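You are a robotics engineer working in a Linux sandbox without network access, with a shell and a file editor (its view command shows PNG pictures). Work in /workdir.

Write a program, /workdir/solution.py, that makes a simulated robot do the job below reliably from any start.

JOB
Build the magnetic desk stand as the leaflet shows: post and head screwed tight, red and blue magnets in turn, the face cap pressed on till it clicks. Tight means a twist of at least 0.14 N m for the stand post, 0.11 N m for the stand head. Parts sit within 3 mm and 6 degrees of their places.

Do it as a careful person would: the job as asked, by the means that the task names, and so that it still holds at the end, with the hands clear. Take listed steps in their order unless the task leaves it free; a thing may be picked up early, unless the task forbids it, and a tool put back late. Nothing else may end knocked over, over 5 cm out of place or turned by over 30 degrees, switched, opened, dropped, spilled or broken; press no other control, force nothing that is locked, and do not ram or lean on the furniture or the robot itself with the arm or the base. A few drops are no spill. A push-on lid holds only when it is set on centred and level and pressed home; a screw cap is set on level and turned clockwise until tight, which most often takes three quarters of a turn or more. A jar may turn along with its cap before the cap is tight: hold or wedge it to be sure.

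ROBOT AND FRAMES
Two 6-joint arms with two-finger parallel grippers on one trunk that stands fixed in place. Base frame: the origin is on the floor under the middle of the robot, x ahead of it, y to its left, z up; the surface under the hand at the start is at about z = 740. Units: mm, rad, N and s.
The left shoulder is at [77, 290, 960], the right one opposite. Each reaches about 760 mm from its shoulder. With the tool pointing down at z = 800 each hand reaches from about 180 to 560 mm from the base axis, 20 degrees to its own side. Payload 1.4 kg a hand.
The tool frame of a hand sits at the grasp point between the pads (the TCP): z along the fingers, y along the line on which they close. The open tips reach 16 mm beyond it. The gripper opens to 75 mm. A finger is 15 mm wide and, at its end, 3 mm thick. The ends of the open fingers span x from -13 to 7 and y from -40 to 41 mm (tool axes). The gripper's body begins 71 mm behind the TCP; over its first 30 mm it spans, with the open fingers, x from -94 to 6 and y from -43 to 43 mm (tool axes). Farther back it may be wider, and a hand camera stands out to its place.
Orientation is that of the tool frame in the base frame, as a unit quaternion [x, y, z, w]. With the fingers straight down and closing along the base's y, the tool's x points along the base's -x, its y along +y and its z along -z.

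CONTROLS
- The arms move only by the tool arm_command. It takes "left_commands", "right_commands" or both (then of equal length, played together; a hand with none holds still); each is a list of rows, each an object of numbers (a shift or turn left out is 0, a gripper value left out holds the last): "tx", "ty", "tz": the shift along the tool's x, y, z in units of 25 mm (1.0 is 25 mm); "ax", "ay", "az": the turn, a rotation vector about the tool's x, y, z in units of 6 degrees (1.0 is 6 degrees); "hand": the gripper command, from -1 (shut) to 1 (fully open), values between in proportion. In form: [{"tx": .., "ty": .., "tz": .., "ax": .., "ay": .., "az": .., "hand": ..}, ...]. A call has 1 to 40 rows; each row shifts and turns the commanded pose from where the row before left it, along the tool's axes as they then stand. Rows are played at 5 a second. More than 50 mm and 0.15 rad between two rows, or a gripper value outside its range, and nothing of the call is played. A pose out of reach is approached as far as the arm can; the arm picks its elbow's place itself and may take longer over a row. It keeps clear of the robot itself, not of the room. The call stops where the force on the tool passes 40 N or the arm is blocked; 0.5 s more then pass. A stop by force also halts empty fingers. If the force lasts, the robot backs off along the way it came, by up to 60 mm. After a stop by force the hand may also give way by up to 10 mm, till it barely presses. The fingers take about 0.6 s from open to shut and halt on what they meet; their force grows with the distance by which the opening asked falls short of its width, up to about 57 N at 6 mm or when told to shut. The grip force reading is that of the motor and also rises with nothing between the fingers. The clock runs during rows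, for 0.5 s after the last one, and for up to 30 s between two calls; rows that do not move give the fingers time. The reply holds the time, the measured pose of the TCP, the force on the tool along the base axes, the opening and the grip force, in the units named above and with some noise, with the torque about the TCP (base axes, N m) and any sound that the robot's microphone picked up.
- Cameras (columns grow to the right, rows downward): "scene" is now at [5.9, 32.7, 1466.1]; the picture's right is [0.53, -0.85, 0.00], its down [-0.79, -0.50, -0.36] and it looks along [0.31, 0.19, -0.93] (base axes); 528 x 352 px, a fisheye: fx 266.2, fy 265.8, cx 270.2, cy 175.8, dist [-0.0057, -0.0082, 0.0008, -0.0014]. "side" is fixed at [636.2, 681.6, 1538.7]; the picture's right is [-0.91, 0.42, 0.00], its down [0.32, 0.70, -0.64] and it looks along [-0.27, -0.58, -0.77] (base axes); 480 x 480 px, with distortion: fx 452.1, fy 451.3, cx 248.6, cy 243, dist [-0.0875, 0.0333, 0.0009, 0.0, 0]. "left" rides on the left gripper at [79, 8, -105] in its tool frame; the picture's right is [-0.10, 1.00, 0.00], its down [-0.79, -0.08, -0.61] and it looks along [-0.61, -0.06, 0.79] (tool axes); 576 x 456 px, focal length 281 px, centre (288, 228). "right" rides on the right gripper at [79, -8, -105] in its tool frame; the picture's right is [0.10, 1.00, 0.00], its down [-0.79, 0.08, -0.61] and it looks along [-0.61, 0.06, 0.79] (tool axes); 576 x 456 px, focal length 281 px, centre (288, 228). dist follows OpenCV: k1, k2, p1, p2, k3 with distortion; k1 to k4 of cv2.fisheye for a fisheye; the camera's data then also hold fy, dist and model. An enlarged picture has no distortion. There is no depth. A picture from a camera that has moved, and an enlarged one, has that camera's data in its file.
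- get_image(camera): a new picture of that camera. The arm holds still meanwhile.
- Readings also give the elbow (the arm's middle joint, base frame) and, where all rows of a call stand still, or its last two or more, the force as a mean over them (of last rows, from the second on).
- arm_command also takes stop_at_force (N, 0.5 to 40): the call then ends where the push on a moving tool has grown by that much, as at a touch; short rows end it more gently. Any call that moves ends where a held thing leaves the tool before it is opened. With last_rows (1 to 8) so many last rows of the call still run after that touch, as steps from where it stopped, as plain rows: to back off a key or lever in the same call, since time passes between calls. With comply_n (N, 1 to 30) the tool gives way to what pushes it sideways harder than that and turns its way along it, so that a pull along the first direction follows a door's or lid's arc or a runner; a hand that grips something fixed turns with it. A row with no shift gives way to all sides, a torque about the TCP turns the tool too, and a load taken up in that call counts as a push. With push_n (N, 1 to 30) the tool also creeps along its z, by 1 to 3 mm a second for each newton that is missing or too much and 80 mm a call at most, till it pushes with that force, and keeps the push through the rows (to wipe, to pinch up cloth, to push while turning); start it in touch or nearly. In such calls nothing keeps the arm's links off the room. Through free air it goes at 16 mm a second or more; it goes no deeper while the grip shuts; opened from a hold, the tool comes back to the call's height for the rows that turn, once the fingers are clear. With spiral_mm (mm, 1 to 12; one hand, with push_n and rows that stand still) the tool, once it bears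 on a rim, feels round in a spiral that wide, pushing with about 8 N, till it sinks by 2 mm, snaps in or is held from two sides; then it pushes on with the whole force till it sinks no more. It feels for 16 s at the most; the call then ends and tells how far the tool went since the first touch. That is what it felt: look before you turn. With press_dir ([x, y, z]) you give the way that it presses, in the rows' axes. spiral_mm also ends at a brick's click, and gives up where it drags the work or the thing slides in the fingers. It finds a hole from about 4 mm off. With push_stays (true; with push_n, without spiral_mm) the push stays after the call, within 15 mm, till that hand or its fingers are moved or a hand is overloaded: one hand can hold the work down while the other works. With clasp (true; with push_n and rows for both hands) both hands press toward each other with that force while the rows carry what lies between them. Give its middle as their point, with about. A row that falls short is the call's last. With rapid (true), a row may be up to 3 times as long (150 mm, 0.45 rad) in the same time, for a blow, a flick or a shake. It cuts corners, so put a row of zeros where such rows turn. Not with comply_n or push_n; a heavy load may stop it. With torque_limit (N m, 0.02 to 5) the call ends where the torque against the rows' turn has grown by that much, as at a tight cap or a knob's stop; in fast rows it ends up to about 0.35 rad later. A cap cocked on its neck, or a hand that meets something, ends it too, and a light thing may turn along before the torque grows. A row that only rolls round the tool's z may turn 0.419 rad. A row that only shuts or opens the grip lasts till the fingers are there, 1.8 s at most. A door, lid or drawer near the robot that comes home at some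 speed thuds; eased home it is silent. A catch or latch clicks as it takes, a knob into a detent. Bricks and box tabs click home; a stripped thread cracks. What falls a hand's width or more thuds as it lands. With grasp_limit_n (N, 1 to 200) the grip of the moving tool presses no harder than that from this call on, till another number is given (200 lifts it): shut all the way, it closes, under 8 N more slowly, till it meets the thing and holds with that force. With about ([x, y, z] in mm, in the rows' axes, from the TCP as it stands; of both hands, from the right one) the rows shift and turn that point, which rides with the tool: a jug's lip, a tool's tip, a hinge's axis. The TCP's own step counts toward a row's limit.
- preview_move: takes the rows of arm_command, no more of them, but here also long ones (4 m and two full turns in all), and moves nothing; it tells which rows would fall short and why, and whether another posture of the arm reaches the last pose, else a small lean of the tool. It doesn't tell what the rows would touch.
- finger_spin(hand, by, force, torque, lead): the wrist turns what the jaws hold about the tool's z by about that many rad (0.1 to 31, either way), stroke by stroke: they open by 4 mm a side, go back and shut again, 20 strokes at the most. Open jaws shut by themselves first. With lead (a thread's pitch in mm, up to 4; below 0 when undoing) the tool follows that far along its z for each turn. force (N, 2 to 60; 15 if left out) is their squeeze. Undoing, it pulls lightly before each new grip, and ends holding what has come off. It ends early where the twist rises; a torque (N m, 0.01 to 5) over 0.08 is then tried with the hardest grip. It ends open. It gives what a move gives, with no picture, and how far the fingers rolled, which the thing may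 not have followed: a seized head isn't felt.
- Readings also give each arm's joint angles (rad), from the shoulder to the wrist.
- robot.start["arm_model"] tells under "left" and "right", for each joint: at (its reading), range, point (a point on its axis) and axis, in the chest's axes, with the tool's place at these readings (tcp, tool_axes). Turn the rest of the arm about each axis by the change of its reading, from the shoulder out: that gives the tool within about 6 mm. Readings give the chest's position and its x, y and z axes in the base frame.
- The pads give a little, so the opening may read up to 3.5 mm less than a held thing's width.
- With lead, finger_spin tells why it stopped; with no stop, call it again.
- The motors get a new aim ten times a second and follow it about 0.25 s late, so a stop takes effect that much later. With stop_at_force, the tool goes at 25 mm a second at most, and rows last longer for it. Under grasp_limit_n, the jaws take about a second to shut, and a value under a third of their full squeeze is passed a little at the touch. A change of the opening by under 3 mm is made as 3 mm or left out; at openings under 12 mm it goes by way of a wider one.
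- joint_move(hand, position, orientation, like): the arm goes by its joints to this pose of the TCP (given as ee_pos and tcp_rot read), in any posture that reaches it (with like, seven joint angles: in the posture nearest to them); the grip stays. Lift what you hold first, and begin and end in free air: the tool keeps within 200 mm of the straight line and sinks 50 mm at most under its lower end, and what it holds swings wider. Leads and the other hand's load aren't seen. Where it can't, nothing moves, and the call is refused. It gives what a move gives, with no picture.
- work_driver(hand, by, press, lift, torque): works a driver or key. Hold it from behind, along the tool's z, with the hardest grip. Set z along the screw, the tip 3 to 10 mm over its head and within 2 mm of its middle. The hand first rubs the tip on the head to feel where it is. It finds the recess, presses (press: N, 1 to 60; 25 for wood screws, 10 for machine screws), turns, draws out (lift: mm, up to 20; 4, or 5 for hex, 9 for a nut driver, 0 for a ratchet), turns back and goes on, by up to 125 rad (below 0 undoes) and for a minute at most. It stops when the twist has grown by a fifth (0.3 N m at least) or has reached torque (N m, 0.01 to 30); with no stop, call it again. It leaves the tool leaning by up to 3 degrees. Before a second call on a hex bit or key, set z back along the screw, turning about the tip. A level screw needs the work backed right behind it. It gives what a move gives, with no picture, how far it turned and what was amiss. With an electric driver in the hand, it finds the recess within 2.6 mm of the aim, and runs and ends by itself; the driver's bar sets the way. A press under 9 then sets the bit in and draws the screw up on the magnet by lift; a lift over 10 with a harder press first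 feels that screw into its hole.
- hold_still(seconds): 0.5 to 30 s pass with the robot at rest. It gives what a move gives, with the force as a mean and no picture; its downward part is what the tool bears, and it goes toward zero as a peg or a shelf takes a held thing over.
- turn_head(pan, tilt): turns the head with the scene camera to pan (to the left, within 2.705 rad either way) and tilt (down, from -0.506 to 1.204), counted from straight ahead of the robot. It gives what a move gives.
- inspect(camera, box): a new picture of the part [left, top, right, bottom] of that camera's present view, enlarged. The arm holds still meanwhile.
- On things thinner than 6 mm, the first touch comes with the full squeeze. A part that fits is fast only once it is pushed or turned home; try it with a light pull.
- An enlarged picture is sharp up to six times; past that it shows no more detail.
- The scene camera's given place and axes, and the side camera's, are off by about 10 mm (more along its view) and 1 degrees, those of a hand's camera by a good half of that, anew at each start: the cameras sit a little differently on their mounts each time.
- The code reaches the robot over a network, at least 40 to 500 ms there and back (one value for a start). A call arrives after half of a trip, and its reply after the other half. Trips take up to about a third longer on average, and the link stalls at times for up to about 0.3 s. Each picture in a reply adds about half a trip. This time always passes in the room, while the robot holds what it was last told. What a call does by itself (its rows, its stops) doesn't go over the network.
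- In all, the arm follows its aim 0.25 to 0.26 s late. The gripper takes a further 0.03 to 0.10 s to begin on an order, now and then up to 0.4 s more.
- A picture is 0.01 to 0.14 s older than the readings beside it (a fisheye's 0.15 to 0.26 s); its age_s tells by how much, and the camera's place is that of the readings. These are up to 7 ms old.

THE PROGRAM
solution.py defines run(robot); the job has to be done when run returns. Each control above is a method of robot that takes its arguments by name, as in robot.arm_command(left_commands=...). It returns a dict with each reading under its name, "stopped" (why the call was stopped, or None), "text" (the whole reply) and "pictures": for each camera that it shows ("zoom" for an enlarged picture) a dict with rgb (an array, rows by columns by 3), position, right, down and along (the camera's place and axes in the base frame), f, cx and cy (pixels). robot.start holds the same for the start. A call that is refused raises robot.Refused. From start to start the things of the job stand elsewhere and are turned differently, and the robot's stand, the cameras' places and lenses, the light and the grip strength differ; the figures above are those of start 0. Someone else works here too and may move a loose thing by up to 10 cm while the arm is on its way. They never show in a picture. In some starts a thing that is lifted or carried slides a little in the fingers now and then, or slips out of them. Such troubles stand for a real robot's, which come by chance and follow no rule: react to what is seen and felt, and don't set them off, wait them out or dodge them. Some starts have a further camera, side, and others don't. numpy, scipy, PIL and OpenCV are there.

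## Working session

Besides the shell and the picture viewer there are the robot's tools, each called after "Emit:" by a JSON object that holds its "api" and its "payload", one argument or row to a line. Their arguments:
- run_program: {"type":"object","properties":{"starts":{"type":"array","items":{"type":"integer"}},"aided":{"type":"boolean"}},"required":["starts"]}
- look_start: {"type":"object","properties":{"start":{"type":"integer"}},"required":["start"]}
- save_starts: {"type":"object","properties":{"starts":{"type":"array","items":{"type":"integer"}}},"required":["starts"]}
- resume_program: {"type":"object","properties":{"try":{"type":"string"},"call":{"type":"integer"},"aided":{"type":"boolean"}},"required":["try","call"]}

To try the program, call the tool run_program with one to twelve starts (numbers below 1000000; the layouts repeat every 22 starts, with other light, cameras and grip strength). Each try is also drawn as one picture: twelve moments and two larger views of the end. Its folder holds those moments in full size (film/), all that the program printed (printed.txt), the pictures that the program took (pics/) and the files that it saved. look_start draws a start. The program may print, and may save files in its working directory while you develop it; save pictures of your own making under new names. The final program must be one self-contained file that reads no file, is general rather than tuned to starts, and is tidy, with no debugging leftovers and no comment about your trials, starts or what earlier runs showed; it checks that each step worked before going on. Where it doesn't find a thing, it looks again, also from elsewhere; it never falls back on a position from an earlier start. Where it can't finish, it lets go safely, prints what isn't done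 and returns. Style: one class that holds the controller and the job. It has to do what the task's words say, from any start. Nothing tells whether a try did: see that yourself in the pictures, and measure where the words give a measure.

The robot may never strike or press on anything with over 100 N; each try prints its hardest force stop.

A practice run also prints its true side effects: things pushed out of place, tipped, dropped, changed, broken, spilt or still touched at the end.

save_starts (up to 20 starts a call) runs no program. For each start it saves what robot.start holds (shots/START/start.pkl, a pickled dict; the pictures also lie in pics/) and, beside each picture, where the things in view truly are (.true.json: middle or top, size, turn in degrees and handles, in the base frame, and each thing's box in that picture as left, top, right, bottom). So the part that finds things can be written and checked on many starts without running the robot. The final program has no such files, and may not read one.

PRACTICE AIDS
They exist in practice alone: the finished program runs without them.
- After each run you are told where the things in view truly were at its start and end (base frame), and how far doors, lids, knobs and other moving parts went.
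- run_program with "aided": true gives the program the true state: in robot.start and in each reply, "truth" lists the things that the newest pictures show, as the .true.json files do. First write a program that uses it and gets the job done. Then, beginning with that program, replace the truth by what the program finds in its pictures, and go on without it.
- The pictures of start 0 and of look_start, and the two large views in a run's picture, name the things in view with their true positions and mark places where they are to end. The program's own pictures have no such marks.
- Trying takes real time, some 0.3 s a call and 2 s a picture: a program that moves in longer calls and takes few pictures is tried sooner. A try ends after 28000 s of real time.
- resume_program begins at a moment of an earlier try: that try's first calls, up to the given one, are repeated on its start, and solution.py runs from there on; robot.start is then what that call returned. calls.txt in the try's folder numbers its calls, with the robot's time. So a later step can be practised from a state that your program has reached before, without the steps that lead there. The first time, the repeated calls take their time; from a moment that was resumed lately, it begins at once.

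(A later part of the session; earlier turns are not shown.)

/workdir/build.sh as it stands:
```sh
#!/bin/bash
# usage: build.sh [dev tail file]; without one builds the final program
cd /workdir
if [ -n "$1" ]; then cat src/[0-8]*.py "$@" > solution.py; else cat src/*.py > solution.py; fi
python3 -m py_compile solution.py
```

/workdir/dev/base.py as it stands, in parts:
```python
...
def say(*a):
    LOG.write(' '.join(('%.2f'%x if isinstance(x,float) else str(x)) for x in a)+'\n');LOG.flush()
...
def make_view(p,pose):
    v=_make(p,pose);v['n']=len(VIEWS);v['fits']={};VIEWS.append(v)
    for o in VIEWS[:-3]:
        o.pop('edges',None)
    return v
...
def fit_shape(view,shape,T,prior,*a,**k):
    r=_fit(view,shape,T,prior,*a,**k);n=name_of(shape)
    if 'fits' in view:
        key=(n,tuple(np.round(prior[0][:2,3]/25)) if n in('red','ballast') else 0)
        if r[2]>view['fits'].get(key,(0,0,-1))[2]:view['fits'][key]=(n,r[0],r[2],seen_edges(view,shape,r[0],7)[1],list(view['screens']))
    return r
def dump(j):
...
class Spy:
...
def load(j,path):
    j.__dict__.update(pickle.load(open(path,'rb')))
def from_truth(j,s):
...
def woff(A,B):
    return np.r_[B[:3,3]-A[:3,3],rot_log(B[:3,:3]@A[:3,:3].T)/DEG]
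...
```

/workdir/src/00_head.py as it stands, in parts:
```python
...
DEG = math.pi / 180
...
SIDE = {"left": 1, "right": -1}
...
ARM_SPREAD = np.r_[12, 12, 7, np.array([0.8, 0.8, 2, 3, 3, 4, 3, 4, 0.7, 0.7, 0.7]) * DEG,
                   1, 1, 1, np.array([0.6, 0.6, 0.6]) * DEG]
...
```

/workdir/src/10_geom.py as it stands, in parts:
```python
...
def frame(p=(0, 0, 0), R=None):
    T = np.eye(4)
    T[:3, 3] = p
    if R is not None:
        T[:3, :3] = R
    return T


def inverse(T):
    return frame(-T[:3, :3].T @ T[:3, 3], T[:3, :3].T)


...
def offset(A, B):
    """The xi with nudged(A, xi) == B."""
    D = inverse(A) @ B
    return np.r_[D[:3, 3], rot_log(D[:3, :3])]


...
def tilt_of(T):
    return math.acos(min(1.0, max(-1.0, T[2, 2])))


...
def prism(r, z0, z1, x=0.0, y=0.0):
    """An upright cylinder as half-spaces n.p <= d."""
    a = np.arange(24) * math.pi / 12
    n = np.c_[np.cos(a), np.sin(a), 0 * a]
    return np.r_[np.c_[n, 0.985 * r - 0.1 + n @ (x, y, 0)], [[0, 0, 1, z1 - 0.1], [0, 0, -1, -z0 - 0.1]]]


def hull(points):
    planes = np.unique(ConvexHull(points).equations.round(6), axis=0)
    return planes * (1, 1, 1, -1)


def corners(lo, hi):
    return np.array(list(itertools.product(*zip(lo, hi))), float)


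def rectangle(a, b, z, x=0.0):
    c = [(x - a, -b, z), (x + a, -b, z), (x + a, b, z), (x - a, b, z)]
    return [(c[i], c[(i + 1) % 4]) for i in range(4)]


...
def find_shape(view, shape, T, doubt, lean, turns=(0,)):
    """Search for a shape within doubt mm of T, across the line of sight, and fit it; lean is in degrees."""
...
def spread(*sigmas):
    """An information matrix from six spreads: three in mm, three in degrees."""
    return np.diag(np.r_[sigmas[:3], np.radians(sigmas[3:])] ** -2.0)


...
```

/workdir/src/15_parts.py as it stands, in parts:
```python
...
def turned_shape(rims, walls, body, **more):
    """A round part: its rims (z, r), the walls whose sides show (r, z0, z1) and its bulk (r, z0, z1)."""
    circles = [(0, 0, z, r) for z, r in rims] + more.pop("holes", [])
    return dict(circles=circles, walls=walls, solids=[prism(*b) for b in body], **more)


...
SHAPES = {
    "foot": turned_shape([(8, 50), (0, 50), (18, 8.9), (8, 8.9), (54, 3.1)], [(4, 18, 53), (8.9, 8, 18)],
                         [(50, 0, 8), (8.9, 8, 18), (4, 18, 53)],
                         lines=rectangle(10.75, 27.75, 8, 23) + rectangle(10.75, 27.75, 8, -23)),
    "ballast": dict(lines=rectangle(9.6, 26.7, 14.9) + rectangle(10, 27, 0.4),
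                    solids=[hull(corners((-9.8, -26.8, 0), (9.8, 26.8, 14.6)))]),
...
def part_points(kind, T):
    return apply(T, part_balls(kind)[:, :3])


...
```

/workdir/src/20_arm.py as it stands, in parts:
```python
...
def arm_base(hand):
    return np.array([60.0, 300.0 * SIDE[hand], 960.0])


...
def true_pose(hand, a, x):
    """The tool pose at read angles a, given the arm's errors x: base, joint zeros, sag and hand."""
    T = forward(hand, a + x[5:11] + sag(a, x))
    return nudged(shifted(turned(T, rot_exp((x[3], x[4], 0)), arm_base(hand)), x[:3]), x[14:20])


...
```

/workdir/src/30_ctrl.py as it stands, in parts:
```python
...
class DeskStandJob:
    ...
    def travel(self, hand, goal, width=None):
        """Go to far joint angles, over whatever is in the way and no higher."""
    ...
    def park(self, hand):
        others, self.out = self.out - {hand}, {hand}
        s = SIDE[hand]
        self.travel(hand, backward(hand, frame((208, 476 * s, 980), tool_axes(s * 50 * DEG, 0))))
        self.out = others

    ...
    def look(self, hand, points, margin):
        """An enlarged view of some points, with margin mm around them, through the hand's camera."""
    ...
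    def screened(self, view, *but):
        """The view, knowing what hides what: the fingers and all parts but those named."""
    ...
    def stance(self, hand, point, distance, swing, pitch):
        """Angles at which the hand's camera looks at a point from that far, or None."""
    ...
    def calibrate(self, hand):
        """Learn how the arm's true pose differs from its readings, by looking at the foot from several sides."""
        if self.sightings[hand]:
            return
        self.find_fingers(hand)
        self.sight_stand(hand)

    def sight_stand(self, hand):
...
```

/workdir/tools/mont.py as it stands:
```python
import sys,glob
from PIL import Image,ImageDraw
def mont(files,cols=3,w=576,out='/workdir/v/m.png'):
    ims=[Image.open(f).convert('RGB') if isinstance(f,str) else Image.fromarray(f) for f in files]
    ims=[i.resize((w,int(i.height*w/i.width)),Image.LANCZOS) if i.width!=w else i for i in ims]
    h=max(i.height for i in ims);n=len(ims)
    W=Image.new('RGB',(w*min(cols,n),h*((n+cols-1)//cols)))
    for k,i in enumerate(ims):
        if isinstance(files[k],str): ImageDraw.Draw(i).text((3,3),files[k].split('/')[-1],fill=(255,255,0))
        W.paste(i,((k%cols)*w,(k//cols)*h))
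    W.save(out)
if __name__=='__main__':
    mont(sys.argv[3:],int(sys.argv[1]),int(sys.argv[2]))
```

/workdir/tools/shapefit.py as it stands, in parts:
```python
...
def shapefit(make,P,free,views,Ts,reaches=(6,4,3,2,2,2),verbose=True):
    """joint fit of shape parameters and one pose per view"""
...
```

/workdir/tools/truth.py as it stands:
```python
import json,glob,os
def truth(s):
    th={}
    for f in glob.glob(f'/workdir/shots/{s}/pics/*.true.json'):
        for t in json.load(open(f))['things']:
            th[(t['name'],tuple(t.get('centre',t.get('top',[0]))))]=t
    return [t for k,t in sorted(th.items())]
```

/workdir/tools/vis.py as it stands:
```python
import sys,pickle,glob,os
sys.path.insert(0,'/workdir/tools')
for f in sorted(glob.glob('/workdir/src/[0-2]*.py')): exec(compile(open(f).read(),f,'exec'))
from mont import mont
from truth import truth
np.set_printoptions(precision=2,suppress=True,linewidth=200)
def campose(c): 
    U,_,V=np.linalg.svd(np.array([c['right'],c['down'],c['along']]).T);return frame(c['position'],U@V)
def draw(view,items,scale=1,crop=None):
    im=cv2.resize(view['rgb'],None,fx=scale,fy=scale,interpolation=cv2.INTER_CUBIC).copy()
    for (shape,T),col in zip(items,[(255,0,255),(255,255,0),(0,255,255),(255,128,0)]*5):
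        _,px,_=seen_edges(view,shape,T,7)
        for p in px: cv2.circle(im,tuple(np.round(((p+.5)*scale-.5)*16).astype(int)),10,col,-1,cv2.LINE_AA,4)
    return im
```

View /workdir/v/m.png

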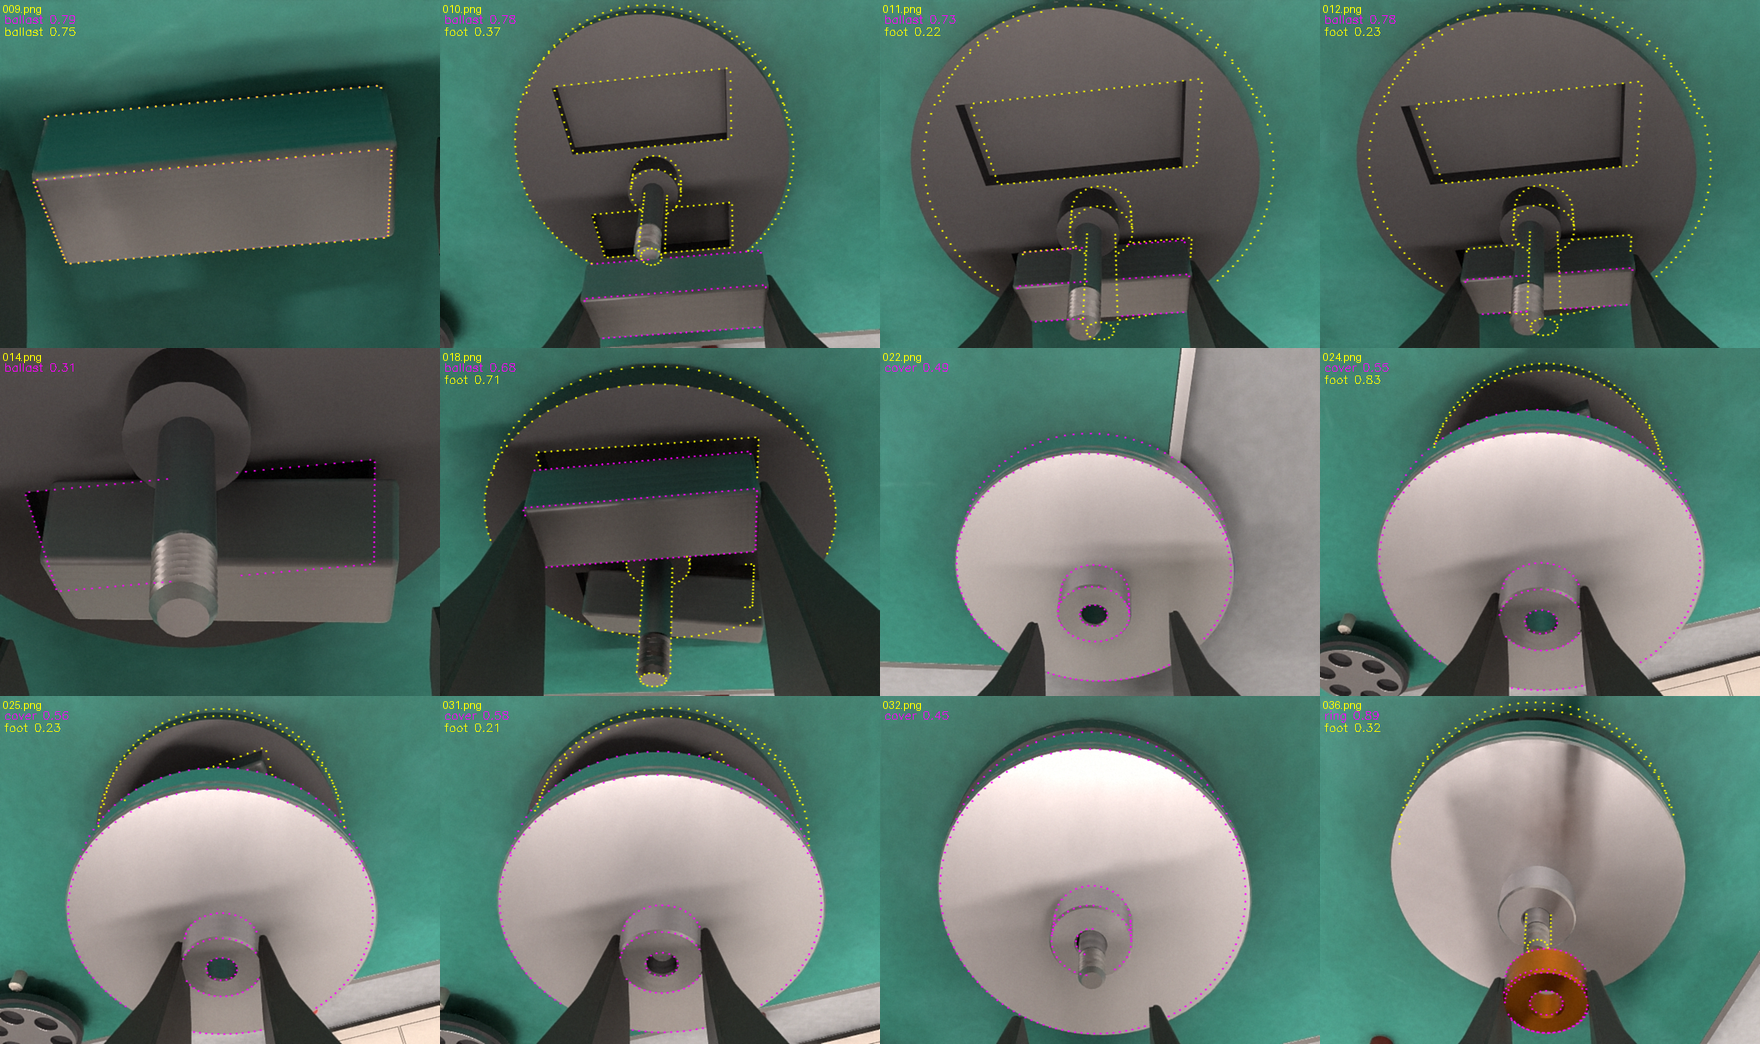

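```bash
cd /workdir && cat >> tools/vis.py <<'E'
def load_views(run,idx):
    V=pickle.load(open(glob.glob(f'/workdir/runs/{run}*/views.pkl')[0],'rb'));out=[]
    for i in idx:
        o=V[i];v=make_view(dict(rgb=o['rgb'],f=o['f'],cx=o['centre'][0]+.5,cy=o['centre'][1]+.5),o['pose']);out.append({**o,**v})
    return out
def last_fit(v,kind):
    f=[f for f in v['fits'].values() if f[0]==kind][-1];v['screens']=f[4];return f[1]
E
cat > tools/m8.py <<'E'
from shapefit import *
V=load_views('016',[22,23,24,25,26,28,30]);Ts=[last_fit(v,'cover') for v in V]
def cover(zt=12.6,rt=49,r0=50,z0=0,rh=12.4,ri=4.8,rh0=12.4,zs=10.):
    return turned_shape([(zt,rt),(z0,r0),(25,rh),(zt,rh0),(25,ri)],[(rh0,13,25)],[(49.5,0.5,11),(12.2,12,25)])
P,Ts=shapefit(cover,dict(zt=12.6,rt=49,r0=50,z0=0,rh=12.4,ri=4.8,rh0=12.4),['zt','rt','z0','rh','ri','rh0'],V,Ts)
print([ (T[2,3]).round(1) for T in Ts])
ims=[draw(v,[(cover(**P),T)],2)[:456,300:876] for v,T in list(zip(V,Ts))[1:3]]+[draw(V[2],[(cover(**P),Ts[2])],2)[456:,300:876]]
V=load_views('016',[1,2,3,4,5,6,7]);Ts=[last_fit(v,'foot') for v in V]
def foot(h=8,px=23,pa=10.75,pb=27.75,br=8.9,bh=18,sr=4,tr=3.1,zt=54,zc=53,z1=44):
    return dict(circles=[(0,0,h,50),(0,0,0,50),(0,0,bh,br),(0,0,h,br),(0,0,zt,tr),(0,0,z1,4)],walls=[(sr,bh,44),(br,h,bh)],lines=rectangle(pa,pb,h,px)+rectangle(pa,pb,h,-px),solids=[prism(50,0,h),prism(br,h,bh),prism(sr,bh,53)])
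P,Ts=shapefit(foot,dict(h=8,px=23,pa=10.75,pb=27.75,br=8.9,bh=18,sr=4,tr=3.1,zt=54,z1=44),['h','px','pa','pb','br','bh','sr','tr','zt','z1'],V,Ts)
V=load_views('016',[8,9,15,16,10,17,18,19]);Ts=[last_fit(v,'ballast') for v in V]
def ballast(a=9.6,b=26.7,z=14.9,a0=10,z0=.4):
    return dict(lines=rectangle(a,b,z)+rectangle(a0,27,z0),solids=[hull(corners((-9.3,-26.3,0),(9.3,26.3,14.6)))])
P,Ts=shapefit(ballast,dict(a=9.6,b=26.7,z=14.9,a0=10,z0=.4),['a','b','z0'],V,Ts);print([ (T[2,3]).round(1) for T in Ts])
ims+=[draw(v,[(ballast(**P),T)]) for v,T in list(zip(V,Ts))[1::3]]
mont(ims,3,576)
E
python3 tools/m8.py
```

```text
{'zt': 13.26, 'rt': 49.57, 'r0': 50.0, 'z0': -0.0, 'rh': 12.42, 'ri': 5.1, 'rh0': 12.74} med 0.14
[np.float64(769.9), np.float64(755.9), np.float64(813.4), np.float64(800.2), np.float64(795.0), np.float64(794.9), np.float64(791.3)]
{'h': 8.22, 'px': 23.01, 'pa': 10.73, 'pb': 27.77, 'br': 8.91, 'bh': 18.21, 'sr': 3.98, 'tr': 3.0, 'zt': 54.36, 'z1': 43.88} med 0.12
{'a': 8.96, 'b': 26.3, 'z': 14.9, 'a0': 10.0, 'z0': 0.61} med 0.15
[np.float64(751.2), np.float64(753.4), np.float64(754.2), np.float64(753.8), np.float64(802.9), np.float64(774.4), np.float64(766.5), np.float64(756.6)]
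```

View /workdir/v/m.png

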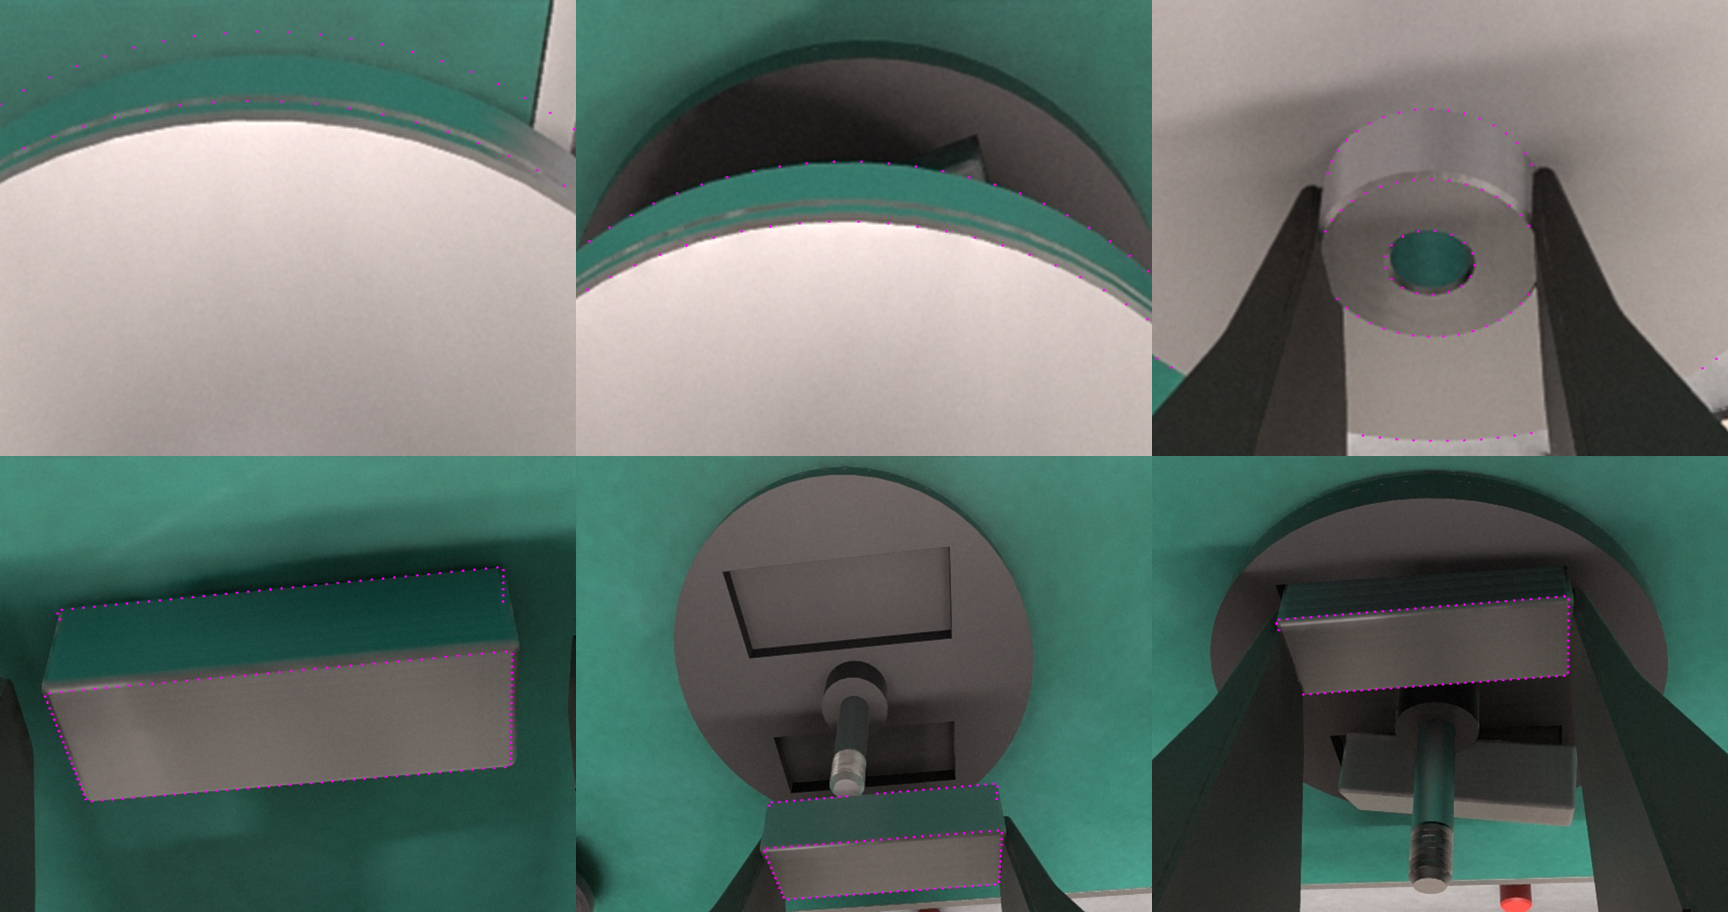

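```bash
cd /workdir && cat > dev/t5.py <<'E'
def run(robot):
    robot=Spy(robot);j=DeskStandJob(robot)
    try:
        for h in SIDE:j.park(h)
        from_truth(j,3)
        for h,kinds in(('left',('ballast','cover','ring','post')),('right',('head','cap','red'))):
            j.calibrate(h);j.sight_stand(h)
            for k in kinds:
                p=min((p for p in j.parts if p['kind']==k),key=lambda p:abs(np.linalg.norm((p['pose'][:3,3]-arm_base(h))[:2])-380))
                for d,sw,pi in((150,0,0),(150,25,15),(150,-25,30),(190,0,-15),(140,0,42)):
                    pts=part_points(k,p['pose']);a=j.stance(h,pts.mean(0),d,sw*DEG,pi*DEG)
                    if a is None:continue
                    j.travel(h,a,75);v=j.screened(j.look(h,pts,7),p);v['kind']=k;v['guess']=p['pose']
                    T,_,s=find_shape(v,SHAPES[k],p['pose'],8,1,turns=np.arange(6)*10*DEG if k=='head' else(0,));say(v['n'],k,s,woff(p['pose'],T))
    finally:dump(j)
E
./build.sh dev/base.py dev/t5.py
```

```text
(no output)
```

Emit:
{"api": "run_program", "payload": {
  "starts": [3]
}}

```text
start 3: the program ran to its end; ended at 343 s after 193 calls; force stops 0; side effects: none; picture: runs/017_start3/film.png
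truly, at the start (base frame, mm): ballast weight middle [345.0, 135.0, 759.0], turned -87.0 degrees; ballast weight middle [410.0, 135.0, 759.0], turned -94.0 degrees; foot cover middle [478.0, 293.0, 764.0], turned 71.0 degrees; trim ring middle [365.0, 265.0, 757.0], turned -90.0 degrees; red magnet middle [585.0, 34.0, 758.0], turned 152.0 degrees; blue magnet middle [335.0, 34.0, 758.0], turned 154.0 degrees; red magnet middle [508.0, -72.0, 758.0], turned -45.0 degrees; blue magnet middle [431.0, -132.0, 758.0], turned 158.0 degrees; red magnet middle [400.0, -266.0, 758.0], turned -90.0 degrees; blue magnet middle [340.0, -266.0, 758.0], turned -90.0 degrees; stand post middle [515.0, 135.0, 800.0], turned -90.0 degrees; stand head middle [486.0, -217.0, 763.0], turned 93.0 degrees; face cap middle [547.0, -291.0, 760.0], turned -90.0 degrees; desk stand pallet middle [440.0, 0.0, 751.0], turned -90.0 degrees; stand foot middle [480.0, 0.0, 780.0], turned -90.0 degrees
truly, at the end (base frame, mm): ballast weight middle [345.0, 135.0, 759.0], turned -87.0 degrees; ballast weight middle [410.0, 135.0, 759.0], turned -94.0 degrees; foot cover middle [478.0, 293.0, 764.0], turned 71.0 degrees; trim ring middle [365.0, 265.0, 757.0], turned -90.0 degrees; red magnet middle [585.0, 34.0, 758.0], turned 152.0 degrees; blue magnet middle [335.0, 34.0, 758.0], turned 154.0 degrees; red magnet middle [508.0, -72.0, 758.0], turned -45.0 degrees; blue magnet middle [431.0, -132.0, 758.0], turned 158.0 degrees; red magnet middle [400.0, -266.0, 758.0], turned -90.0 degrees; blue magnet middle [340.0, -266.0, 758.0], turned -90.0 degrees; stand post middle [515.0, 135.0, 800.0], turned -90.0 degrees; stand head middle [486.0, -217.0, 763.0], turned 93.0 degrees; face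 cap middle [547.0, -291.0, 760.0], turned -90.0 degrees; desk stand pallet middle [440.0, 0.0, 751.0], turned -90.0 degrees; stand foot middle [480.0, 0.0, 780.0], turned -90.0 degrees; desk stand leaflet middle [718.0, -1.0, 873.0], turned -87.0 degrees
```

```bash
cd /workdir && cut -c1-150 runs/017_start3/log.txt
```

```text
CAL left 7 res [1.01 1.25 1.16 0.22 0.18 0.25] off [-0.13 -1.73  2.1  -5.46  0.12  0.59] lens [  83.57   11.2  -102.41]
15 ballast 0.76 [-0.17  0.28 -3.14 -0.75  0.47 -0.21]
16 ballast 0.76 [-2.02 -0.68 -0.66  0.02  0.65 -0.06]
17 ballast 0.72 [-0.51 -1.49 -1.86 -1.37  1.   -1.2 ]
18 ballast 0.80 [-1.57 -0.18 -2.85 -0.44  0.86 -0.5 ]
19 ballast 0.77 [-1.51 -0.53  0.49 -0.44  0.72 -0.99]
20 cover 0.68 [-1.51 -1.38  0.05  0.04 -0.08 -0.  ]
21 cover 0.56 [-0.35 -3.91 -0.82  0.11 -0.89  0.37]
22 cover 0.46 [ 0.87 -3.73 -1.58 -0.59 -1.29 -0.31]
23 cover 0.60 [-2.33 -3.64  0.37  0.09  0.02  0.01]
24 cover 0.40 [ 2.33 -3.79 -0.8   0.33 -1.44 -1.29]
25 ring 0.75 [-2.98 -3.44 -0.59 -0.05  0.12 -0.06]
26 ring 0.80 [-2.4  -2.55 -0.47  0.12 -0.54  1.5 ]
27 ring 0.77 [-3.23 -2.05  1.12 -0.28 -0.6   2.42]
28 ring 0.74 [-4.51 -2.16  2.34  0.06 -0.03 -1.95]
29 post 0.60 [-1.66 -3.85 -0.26 -0.35 -0.8  -0.01]
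30 post 0.53 [ 1.76 -3.38 -2.11  0.   -0.9   0.01]
31 post 0.59 [ 0.92 -2.53 -2.22 -0.44 -0.26  2.12]
32 post 0.61 [-0.64 -4.   -2.07 -0.47 -0.72 -0.13]
33 post 0.61 [-1.01 -3.77 -2.42 -0.25 -0.08 -0.03]
CAL right 7 res [0.86 1.95 0.83 0.25 0.17 0.28] off [-0.42 -0.06  0.73  0.39 -0.31  0.3 ] lens [ 76.5    2.04 -91.34]
49 head 0.81 [-1.17 -0.19 -1.12 -0.06 -0.03 30.24]
50 head 0.84 [ 0.57 -2.1  -0.03 -0.26 -0.31 30.14]
51 head 0.87 [-0.3  -3.05 -1.41 -0.52  0.15 30.26]
52 head 0.79 [-3.24 -2.95 -0.77 -0.    0.49 29.76]
53 head 0.85 [ 0.74 -3.5   0.21 -0.73 -0.15 30.24]
54 cap 0.74 [-0.32 -5.54 -0.79 -0.35 -0.67  2.03]
55 cap 0.66 [ 0.39 -4.18  0.43 -0.04 -0.84 -3.72]
56 cap 0.68 [ 1.12 -3.45  1.41 -0.66 -1.37  1.62]
57 cap 0.76 [-0.6  -4.07 -1.39 -0.14 -0.74  0.14]
58 cap 0.60 [ 2.92 -4.75  1.88 -0.59 -0.91  3.08]
59 red 0.85 [-3.57  0.18 -0.34 -0.17  0.04  0.35]
60 red 0.89 [-2.26 -2.26  1.4  -0.22 -0.46 -4.81]
61 red 0.90 [-2.81 -1.27 -0.05 -0.69 -0.08  2.03]
62 red 0.84 [-5.23 -2.02  0.29 -0.17  0.19  0.  ]
```

```bash
cd /workdir && cat > tools/m9.py <<'E'
from vis import *
V=load_views('017',range(63));W=frame((480,0,752))
for h in SIDE:
    S=[];G=[v for v in V if v.get('hand')==h]
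    fing=[v for v in G if any(f[0]=='other' for f in v['fits'].values())][0]
    lens=inverse(last_fit(fing,'other'))@fing['pose'];prev=fing['angles']
    for v in G:
        way=np.sign(v['angles']-prev);prev=v['angles']
        for f in v['fits'].values():
            if f[0]=='foot':S.append((v['angles'],inverse(v['pose'])@f[1],way))
    for mode in('','h','hf','hp','hpf','hpfk'):
        sp=np.r_[ARM_SPREAD,[.1*DEG]*6,.02,[.02]*6];
        if 'h' in mode:sp[14:17]=4
        def res(y,raw=False):
            x=y*sp;o=[]
            for a,rel,way in S:
                r=rel.copy();r[2,3]*=1+x[26]*('f' in mode)
                e=offset(W,true_pose(h,a+way*x[20:26]*('p' in mode)+(a-S[0][0])*x[27:]*('k' in mode),x)@lens@r);o.append(np.r_[e[:3],e[3:]/DEG])
            return np.array(o) if raw else np.r_[(np.array(o)/[.5,.5,.5,.2,.2,.2]).ravel(),y]
        r=least_squares(res,np.zeros(len(sp)),method='lm');x=r.x*sp
        print(h,len(S),'%-5s'%mode,np.sqrt((res(r.x,True)**2).mean(0)),'hand',x[14:17],x[17:20]/DEG,'play',x[20:26]/DEG,'f%.3f'%x[26],x[27:]*100)
E
python3 tools/m9.py | sed 's/  */ /g'
```

```text
left 14 [0.73 0.71 0.53 0.11 0.09 0.15] hand [-0.42 -0.3 0.51] [-0.12 0.28 0.1 ] play [0. 0. 0. 0. 0. 0.] f0.000 [0. 0. 0. 0. 0. 0.]
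left 14 h [0.72 0.7 0.55 0.11 0.09 0.15] hand [-0.15 -0.45 1.49] [-0.13 0.26 0.03] play [0. 0. 0. 0. 0. 0.] f0.000 [0. 0. 0. 0. 0. 0.]
left 14 hf [0.71 0.71 0.42 0.1 0.06 0.15] hand [-3.02 -0.81 3.34] [-0.1 0.35 0.03] play [0. 0. 0. 0. 0. 0.] f-0.015 [0. 0. 0. 0. 0. 0.]
left 14 hp [0.43 0.66 0.51 0.06 0.07 0.12] hand [ 0.16 -0.58 1.34] [-0.1 0.46 0.03] play [-0.08 0.03 0. -0.04 0.02 0.06] f0.000 [0. 0. 0. 0. 0. 0.]
left 14 hpf [0.38 0.63 0.42 0.07 0.05 0.13] hand [-3.08 -0.91 2.38] [-0.05 0.47 0.04] play [-0.08 -0. -0.02 -0.07 0.02 0.05] f-0.017 [0. 0. 0. 0. 0. 0.]
left 14 hpfk [0.35 0.62 0.25 0.07 0.08 0.11] hand [-2.37 -1.01 2.84] [-0.11 0.4 0.04] play [-0.09 -0. 0.01 -0.04 0.01 0.08] f-0.015 [ 0.42 1.06 -0.79 -0.71 -0.26 -0.17]
right 14 [0.6 0.83 0.5 0.14 0.11 0.18] hand [-0.81 -0.05 0.16] [-0.05 -0.07 0.02] play [0. 0. 0. 0. 0. 0.] f0.000 [0. 0. 0. 0. 0. 0.]
right 14 h [0.61 0.82 0.5 0.14 0.11 0.18] hand [-1.22 -0.09 -0.24] [-0.05 -0.07 0.01] play [0. 0. 0. 0. 0. 0.] f0.000 [0. 0. 0. 0. 0. 0.]
right 14 hf [0.62 0.81 0.49 0.13 0.11 0.18] hand [-1.9 -0.11 0.13] [-0.06 -0.04 0.01] play [0. 0. 0. 0. 0. 0.] f-0.003 [0. 0. 0. 0. 0. 0.]
right 14 hp [0.52 0.82 0.41 0.09 0.1 0.14] hand [-0.89 0.51 -1.07] [-0.09 0.04 0. ] play [-0.07 -0.02 0.06 0. 0.01 0.01] f0.000 [0. 0. 0. 0. 0. 0.]
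right 14 hpf [0.52 0.81 0.41 0.09 0.1 0.14] hand [-1.03 0.5 -1.01] [-0.09 0.04 0. ] play [-0.07 -0.02 0.06 0. 0.01 0.01] f-0.001 [0. 0. 0. 0. 0. 0.]
right 14 hpfk [0.51 0.82 0.37 0.08 0.09 0.12] hand [-0.75 0.55 -0.49] [-0.06 -0. 0. ] play [-0.07 -0.03 0.05 0.01 0.02 0.04] f-0.001 [-0.99 0.11 -0.04 -0.17 -1.28 -0.45]
```

```bash
cd /workdir && python3 tools/mont.py 4 440 runs/017_start3/v/0{20,22,24,17,29,31,33,27,51,53,56,58}.png
```

```text
(no output)
```

View /workdir/v/m.png

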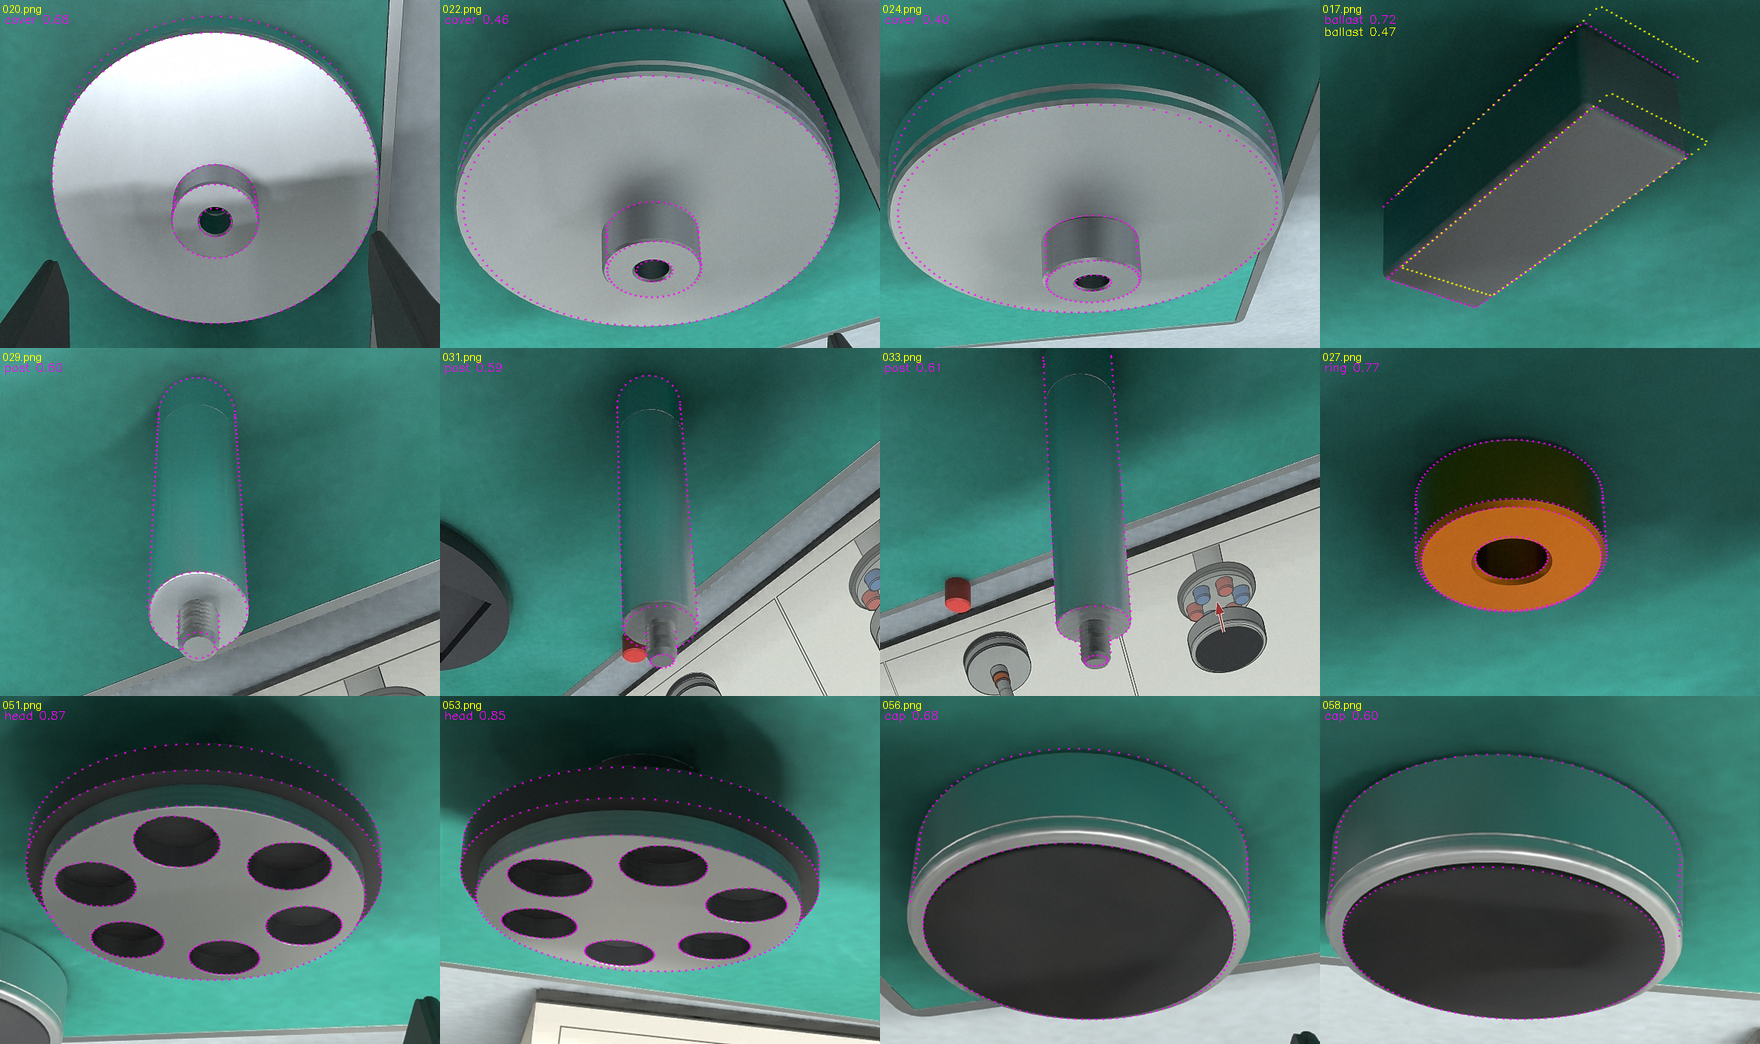

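```bash
cd /workdir && cat > tools/m8.py <<'E'
from shapefit import *
ims=[]
def go(kind,idx,make,P,free,show=(2,4)):
    V=load_views('017',idx);Ts=[]
    for v in V:
        T=last_fit(v,kind);G=T if kind in('head',) else v['guess']
        Ts.append(find_shape(v,make(**P),G,6,.7)[0])
    P,Ts=shapefit(make,P,free,V,Ts,reaches=(8,6,4,3,2,2))
    print(kind,'z',np.array([T[2,3]-752 for T in Ts]),'tilt',np.array([tilt_of(T)/DEG for T in Ts]),'share',np.array([fit_shape(v,make(**P),T,(T,spread(1,1,1,1,1,1)),(2,))[2] for v,T in zip(V,Ts)]))
    for i in show:ims.append(draw(V[i],[(make(**P),Ts[i])]))
def cover(zt=15,rt=49.4,zs=12,rh=12.5,ri=4.8,zh=25,z0=0):
    return turned_shape([(zt,rt),(z0,50),(zs,50),(zh,rh),(zt,rh),(zh,ri)],[(rh,15,24.5)],[(50,0.2,11.8),(49,11,14.5),(12.2,14,24.7)])
go('cover',range(20,25),cover,dict(zt=15,rt=49.4,zs=12,rh=12.5,ri=4.8,zh=25),['zt','rt','zs','rh','ri','zh'])
def cap(zt=16,rt=27,zs=12,zf=15,rf=29):
    return turned_shape([(zt,rt),(0,29.5),(zs,29.5)],[(29.5,0,13)],[(29.5,0.2,13.5),(26.5,0,15.5)])
go('cap',range(54,59),cap,dict(zt=16,rt=27,zs=12),['zt','rt','zs'])
def post(zb=86,rb=9.8,zt=95,rt=3.1,zs=13,sr=4):
    return turned_shape([(zb,rb),(0,10),(zt,rt),(zs,10),(zb,sr)],[(10,0,85),(sr,87,93)],[(10,0.2,85),(3.8,85,93)])
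go('post',range(29,34),post,dict(zb=86,rb=9.8,zt=95,rt=3.1,zs=13,sr=4),['zb','rb','zt','rt','zs','sr'])
def head(rt=26.8,zf=19,z0=14.4,rp=18.2,ph=6.5):
    return turned_shape([(23,rt),(zf,29.5),(z0,29.5),(zf,rt)],[],[(26.4,19.3,22.8),(29.3,14.8,18.6)],holes=[(rp*math.cos(a),rp*math.sin(a),23,ph) for a in np.arange(6)*math.pi/3])
go('head',range(49,54),head,dict(rt=26.8,zf=19,z0=14.4,rp=18.2,ph=6.5),['rt','zf','z0','rp','ph'],(4,))
def ballast(a=9.5,b=26.5,z=14.8,z0=.4):
    return dict(lines=rectangle(a,b,z)+rectangle(9.8,26.8,z0)+[((x,y,1.5),(x,y,13.5)) for x in(-9.7,9.7) for y in(-26.7,26.7)],solids=[hull(corners((-9.6,-26.6,0),(9.6,26.6,14.2)))])
go('ballast',range(15,20),ballast,dict(a=9.5,b=26.5,z=14.8,z0=.4),['a','b','z'],(2,))
def mag(rt=5.2,zc=11.2,z0=.8):
    return turned_shape([(12,rt),(zc,6),(z0,6)],[(6,1,11)],[(6,.9,11),(5,0,12)])
go('red',range(59,63),mag,dict(rt=5.2,zc=11.2,z0=.8),['rt','zc','z0'],())
mont(ims,4,440)
E
python3 tools/m8.py
```

```text
{'zt': 12.76, 'rt': 49.5, 'zs': 11.97, 'rh': 12.5, 'ri': 5.12, 'zh': 24.6} med 0.19
cover z [-0.31 -0.82 -0.27 -0.01  0.83] tilt [0.49 0.16 0.41 0.63 0.39] share [0.71 0.76 0.79 0.71 0.79]
{'zt': 15.79, 'rt': 27.0, 'zs': 12.03} med 0.26
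cap z [-0.67 -0.27  1.65 -1.52  2.79] tilt [0.71 1.04 0.97 1.01 1.11] share [0.64 0.66 0.68 0.7  0.7 ]
{'zb': 85.42, 'rb': 9.78, 'zt': 95.01, 'rt': 3.99, 'zs': 14.75, 'sr': 3.96} med 0.19
post z [-0.43 -1.83 -1.64 -2.71 -1.89] tilt [0.5  0.66 1.5  0.26 0.49] share [0.63 0.6  0.64 0.61 0.61]
{'rt': 26.52, 'zf': 19.08, 'z0': 14.46, 'rp': 18.12, 'ph': 6.48} med 0.19
head z [-0.97  0.24 -1.19 -0.64  0.34] tilt [0.34 0.55 0.61 0.16 0.78] share [0.9  0.9  0.9  0.88 0.88]
{'a': 9.47, 'b': 26.72, 'z': 14.92, 'z0': 0.4} med 0.2
ballast z [-1.26 -0.83 -0.87 -2.46  0.76] tilt [0.58 0.4  0.87 1.12 0.58] share [0.72 0.67 0.62 0.59 0.65]
{'rt': 5.21, 'zc': 11.13, 'z0': 0.7} med 0.11
red z [ 0.31  1.4  -0.49  0.99] tilt [0.28 0.69 0.76 0.17] share [0.85 0.89 0.89 0.83]
```

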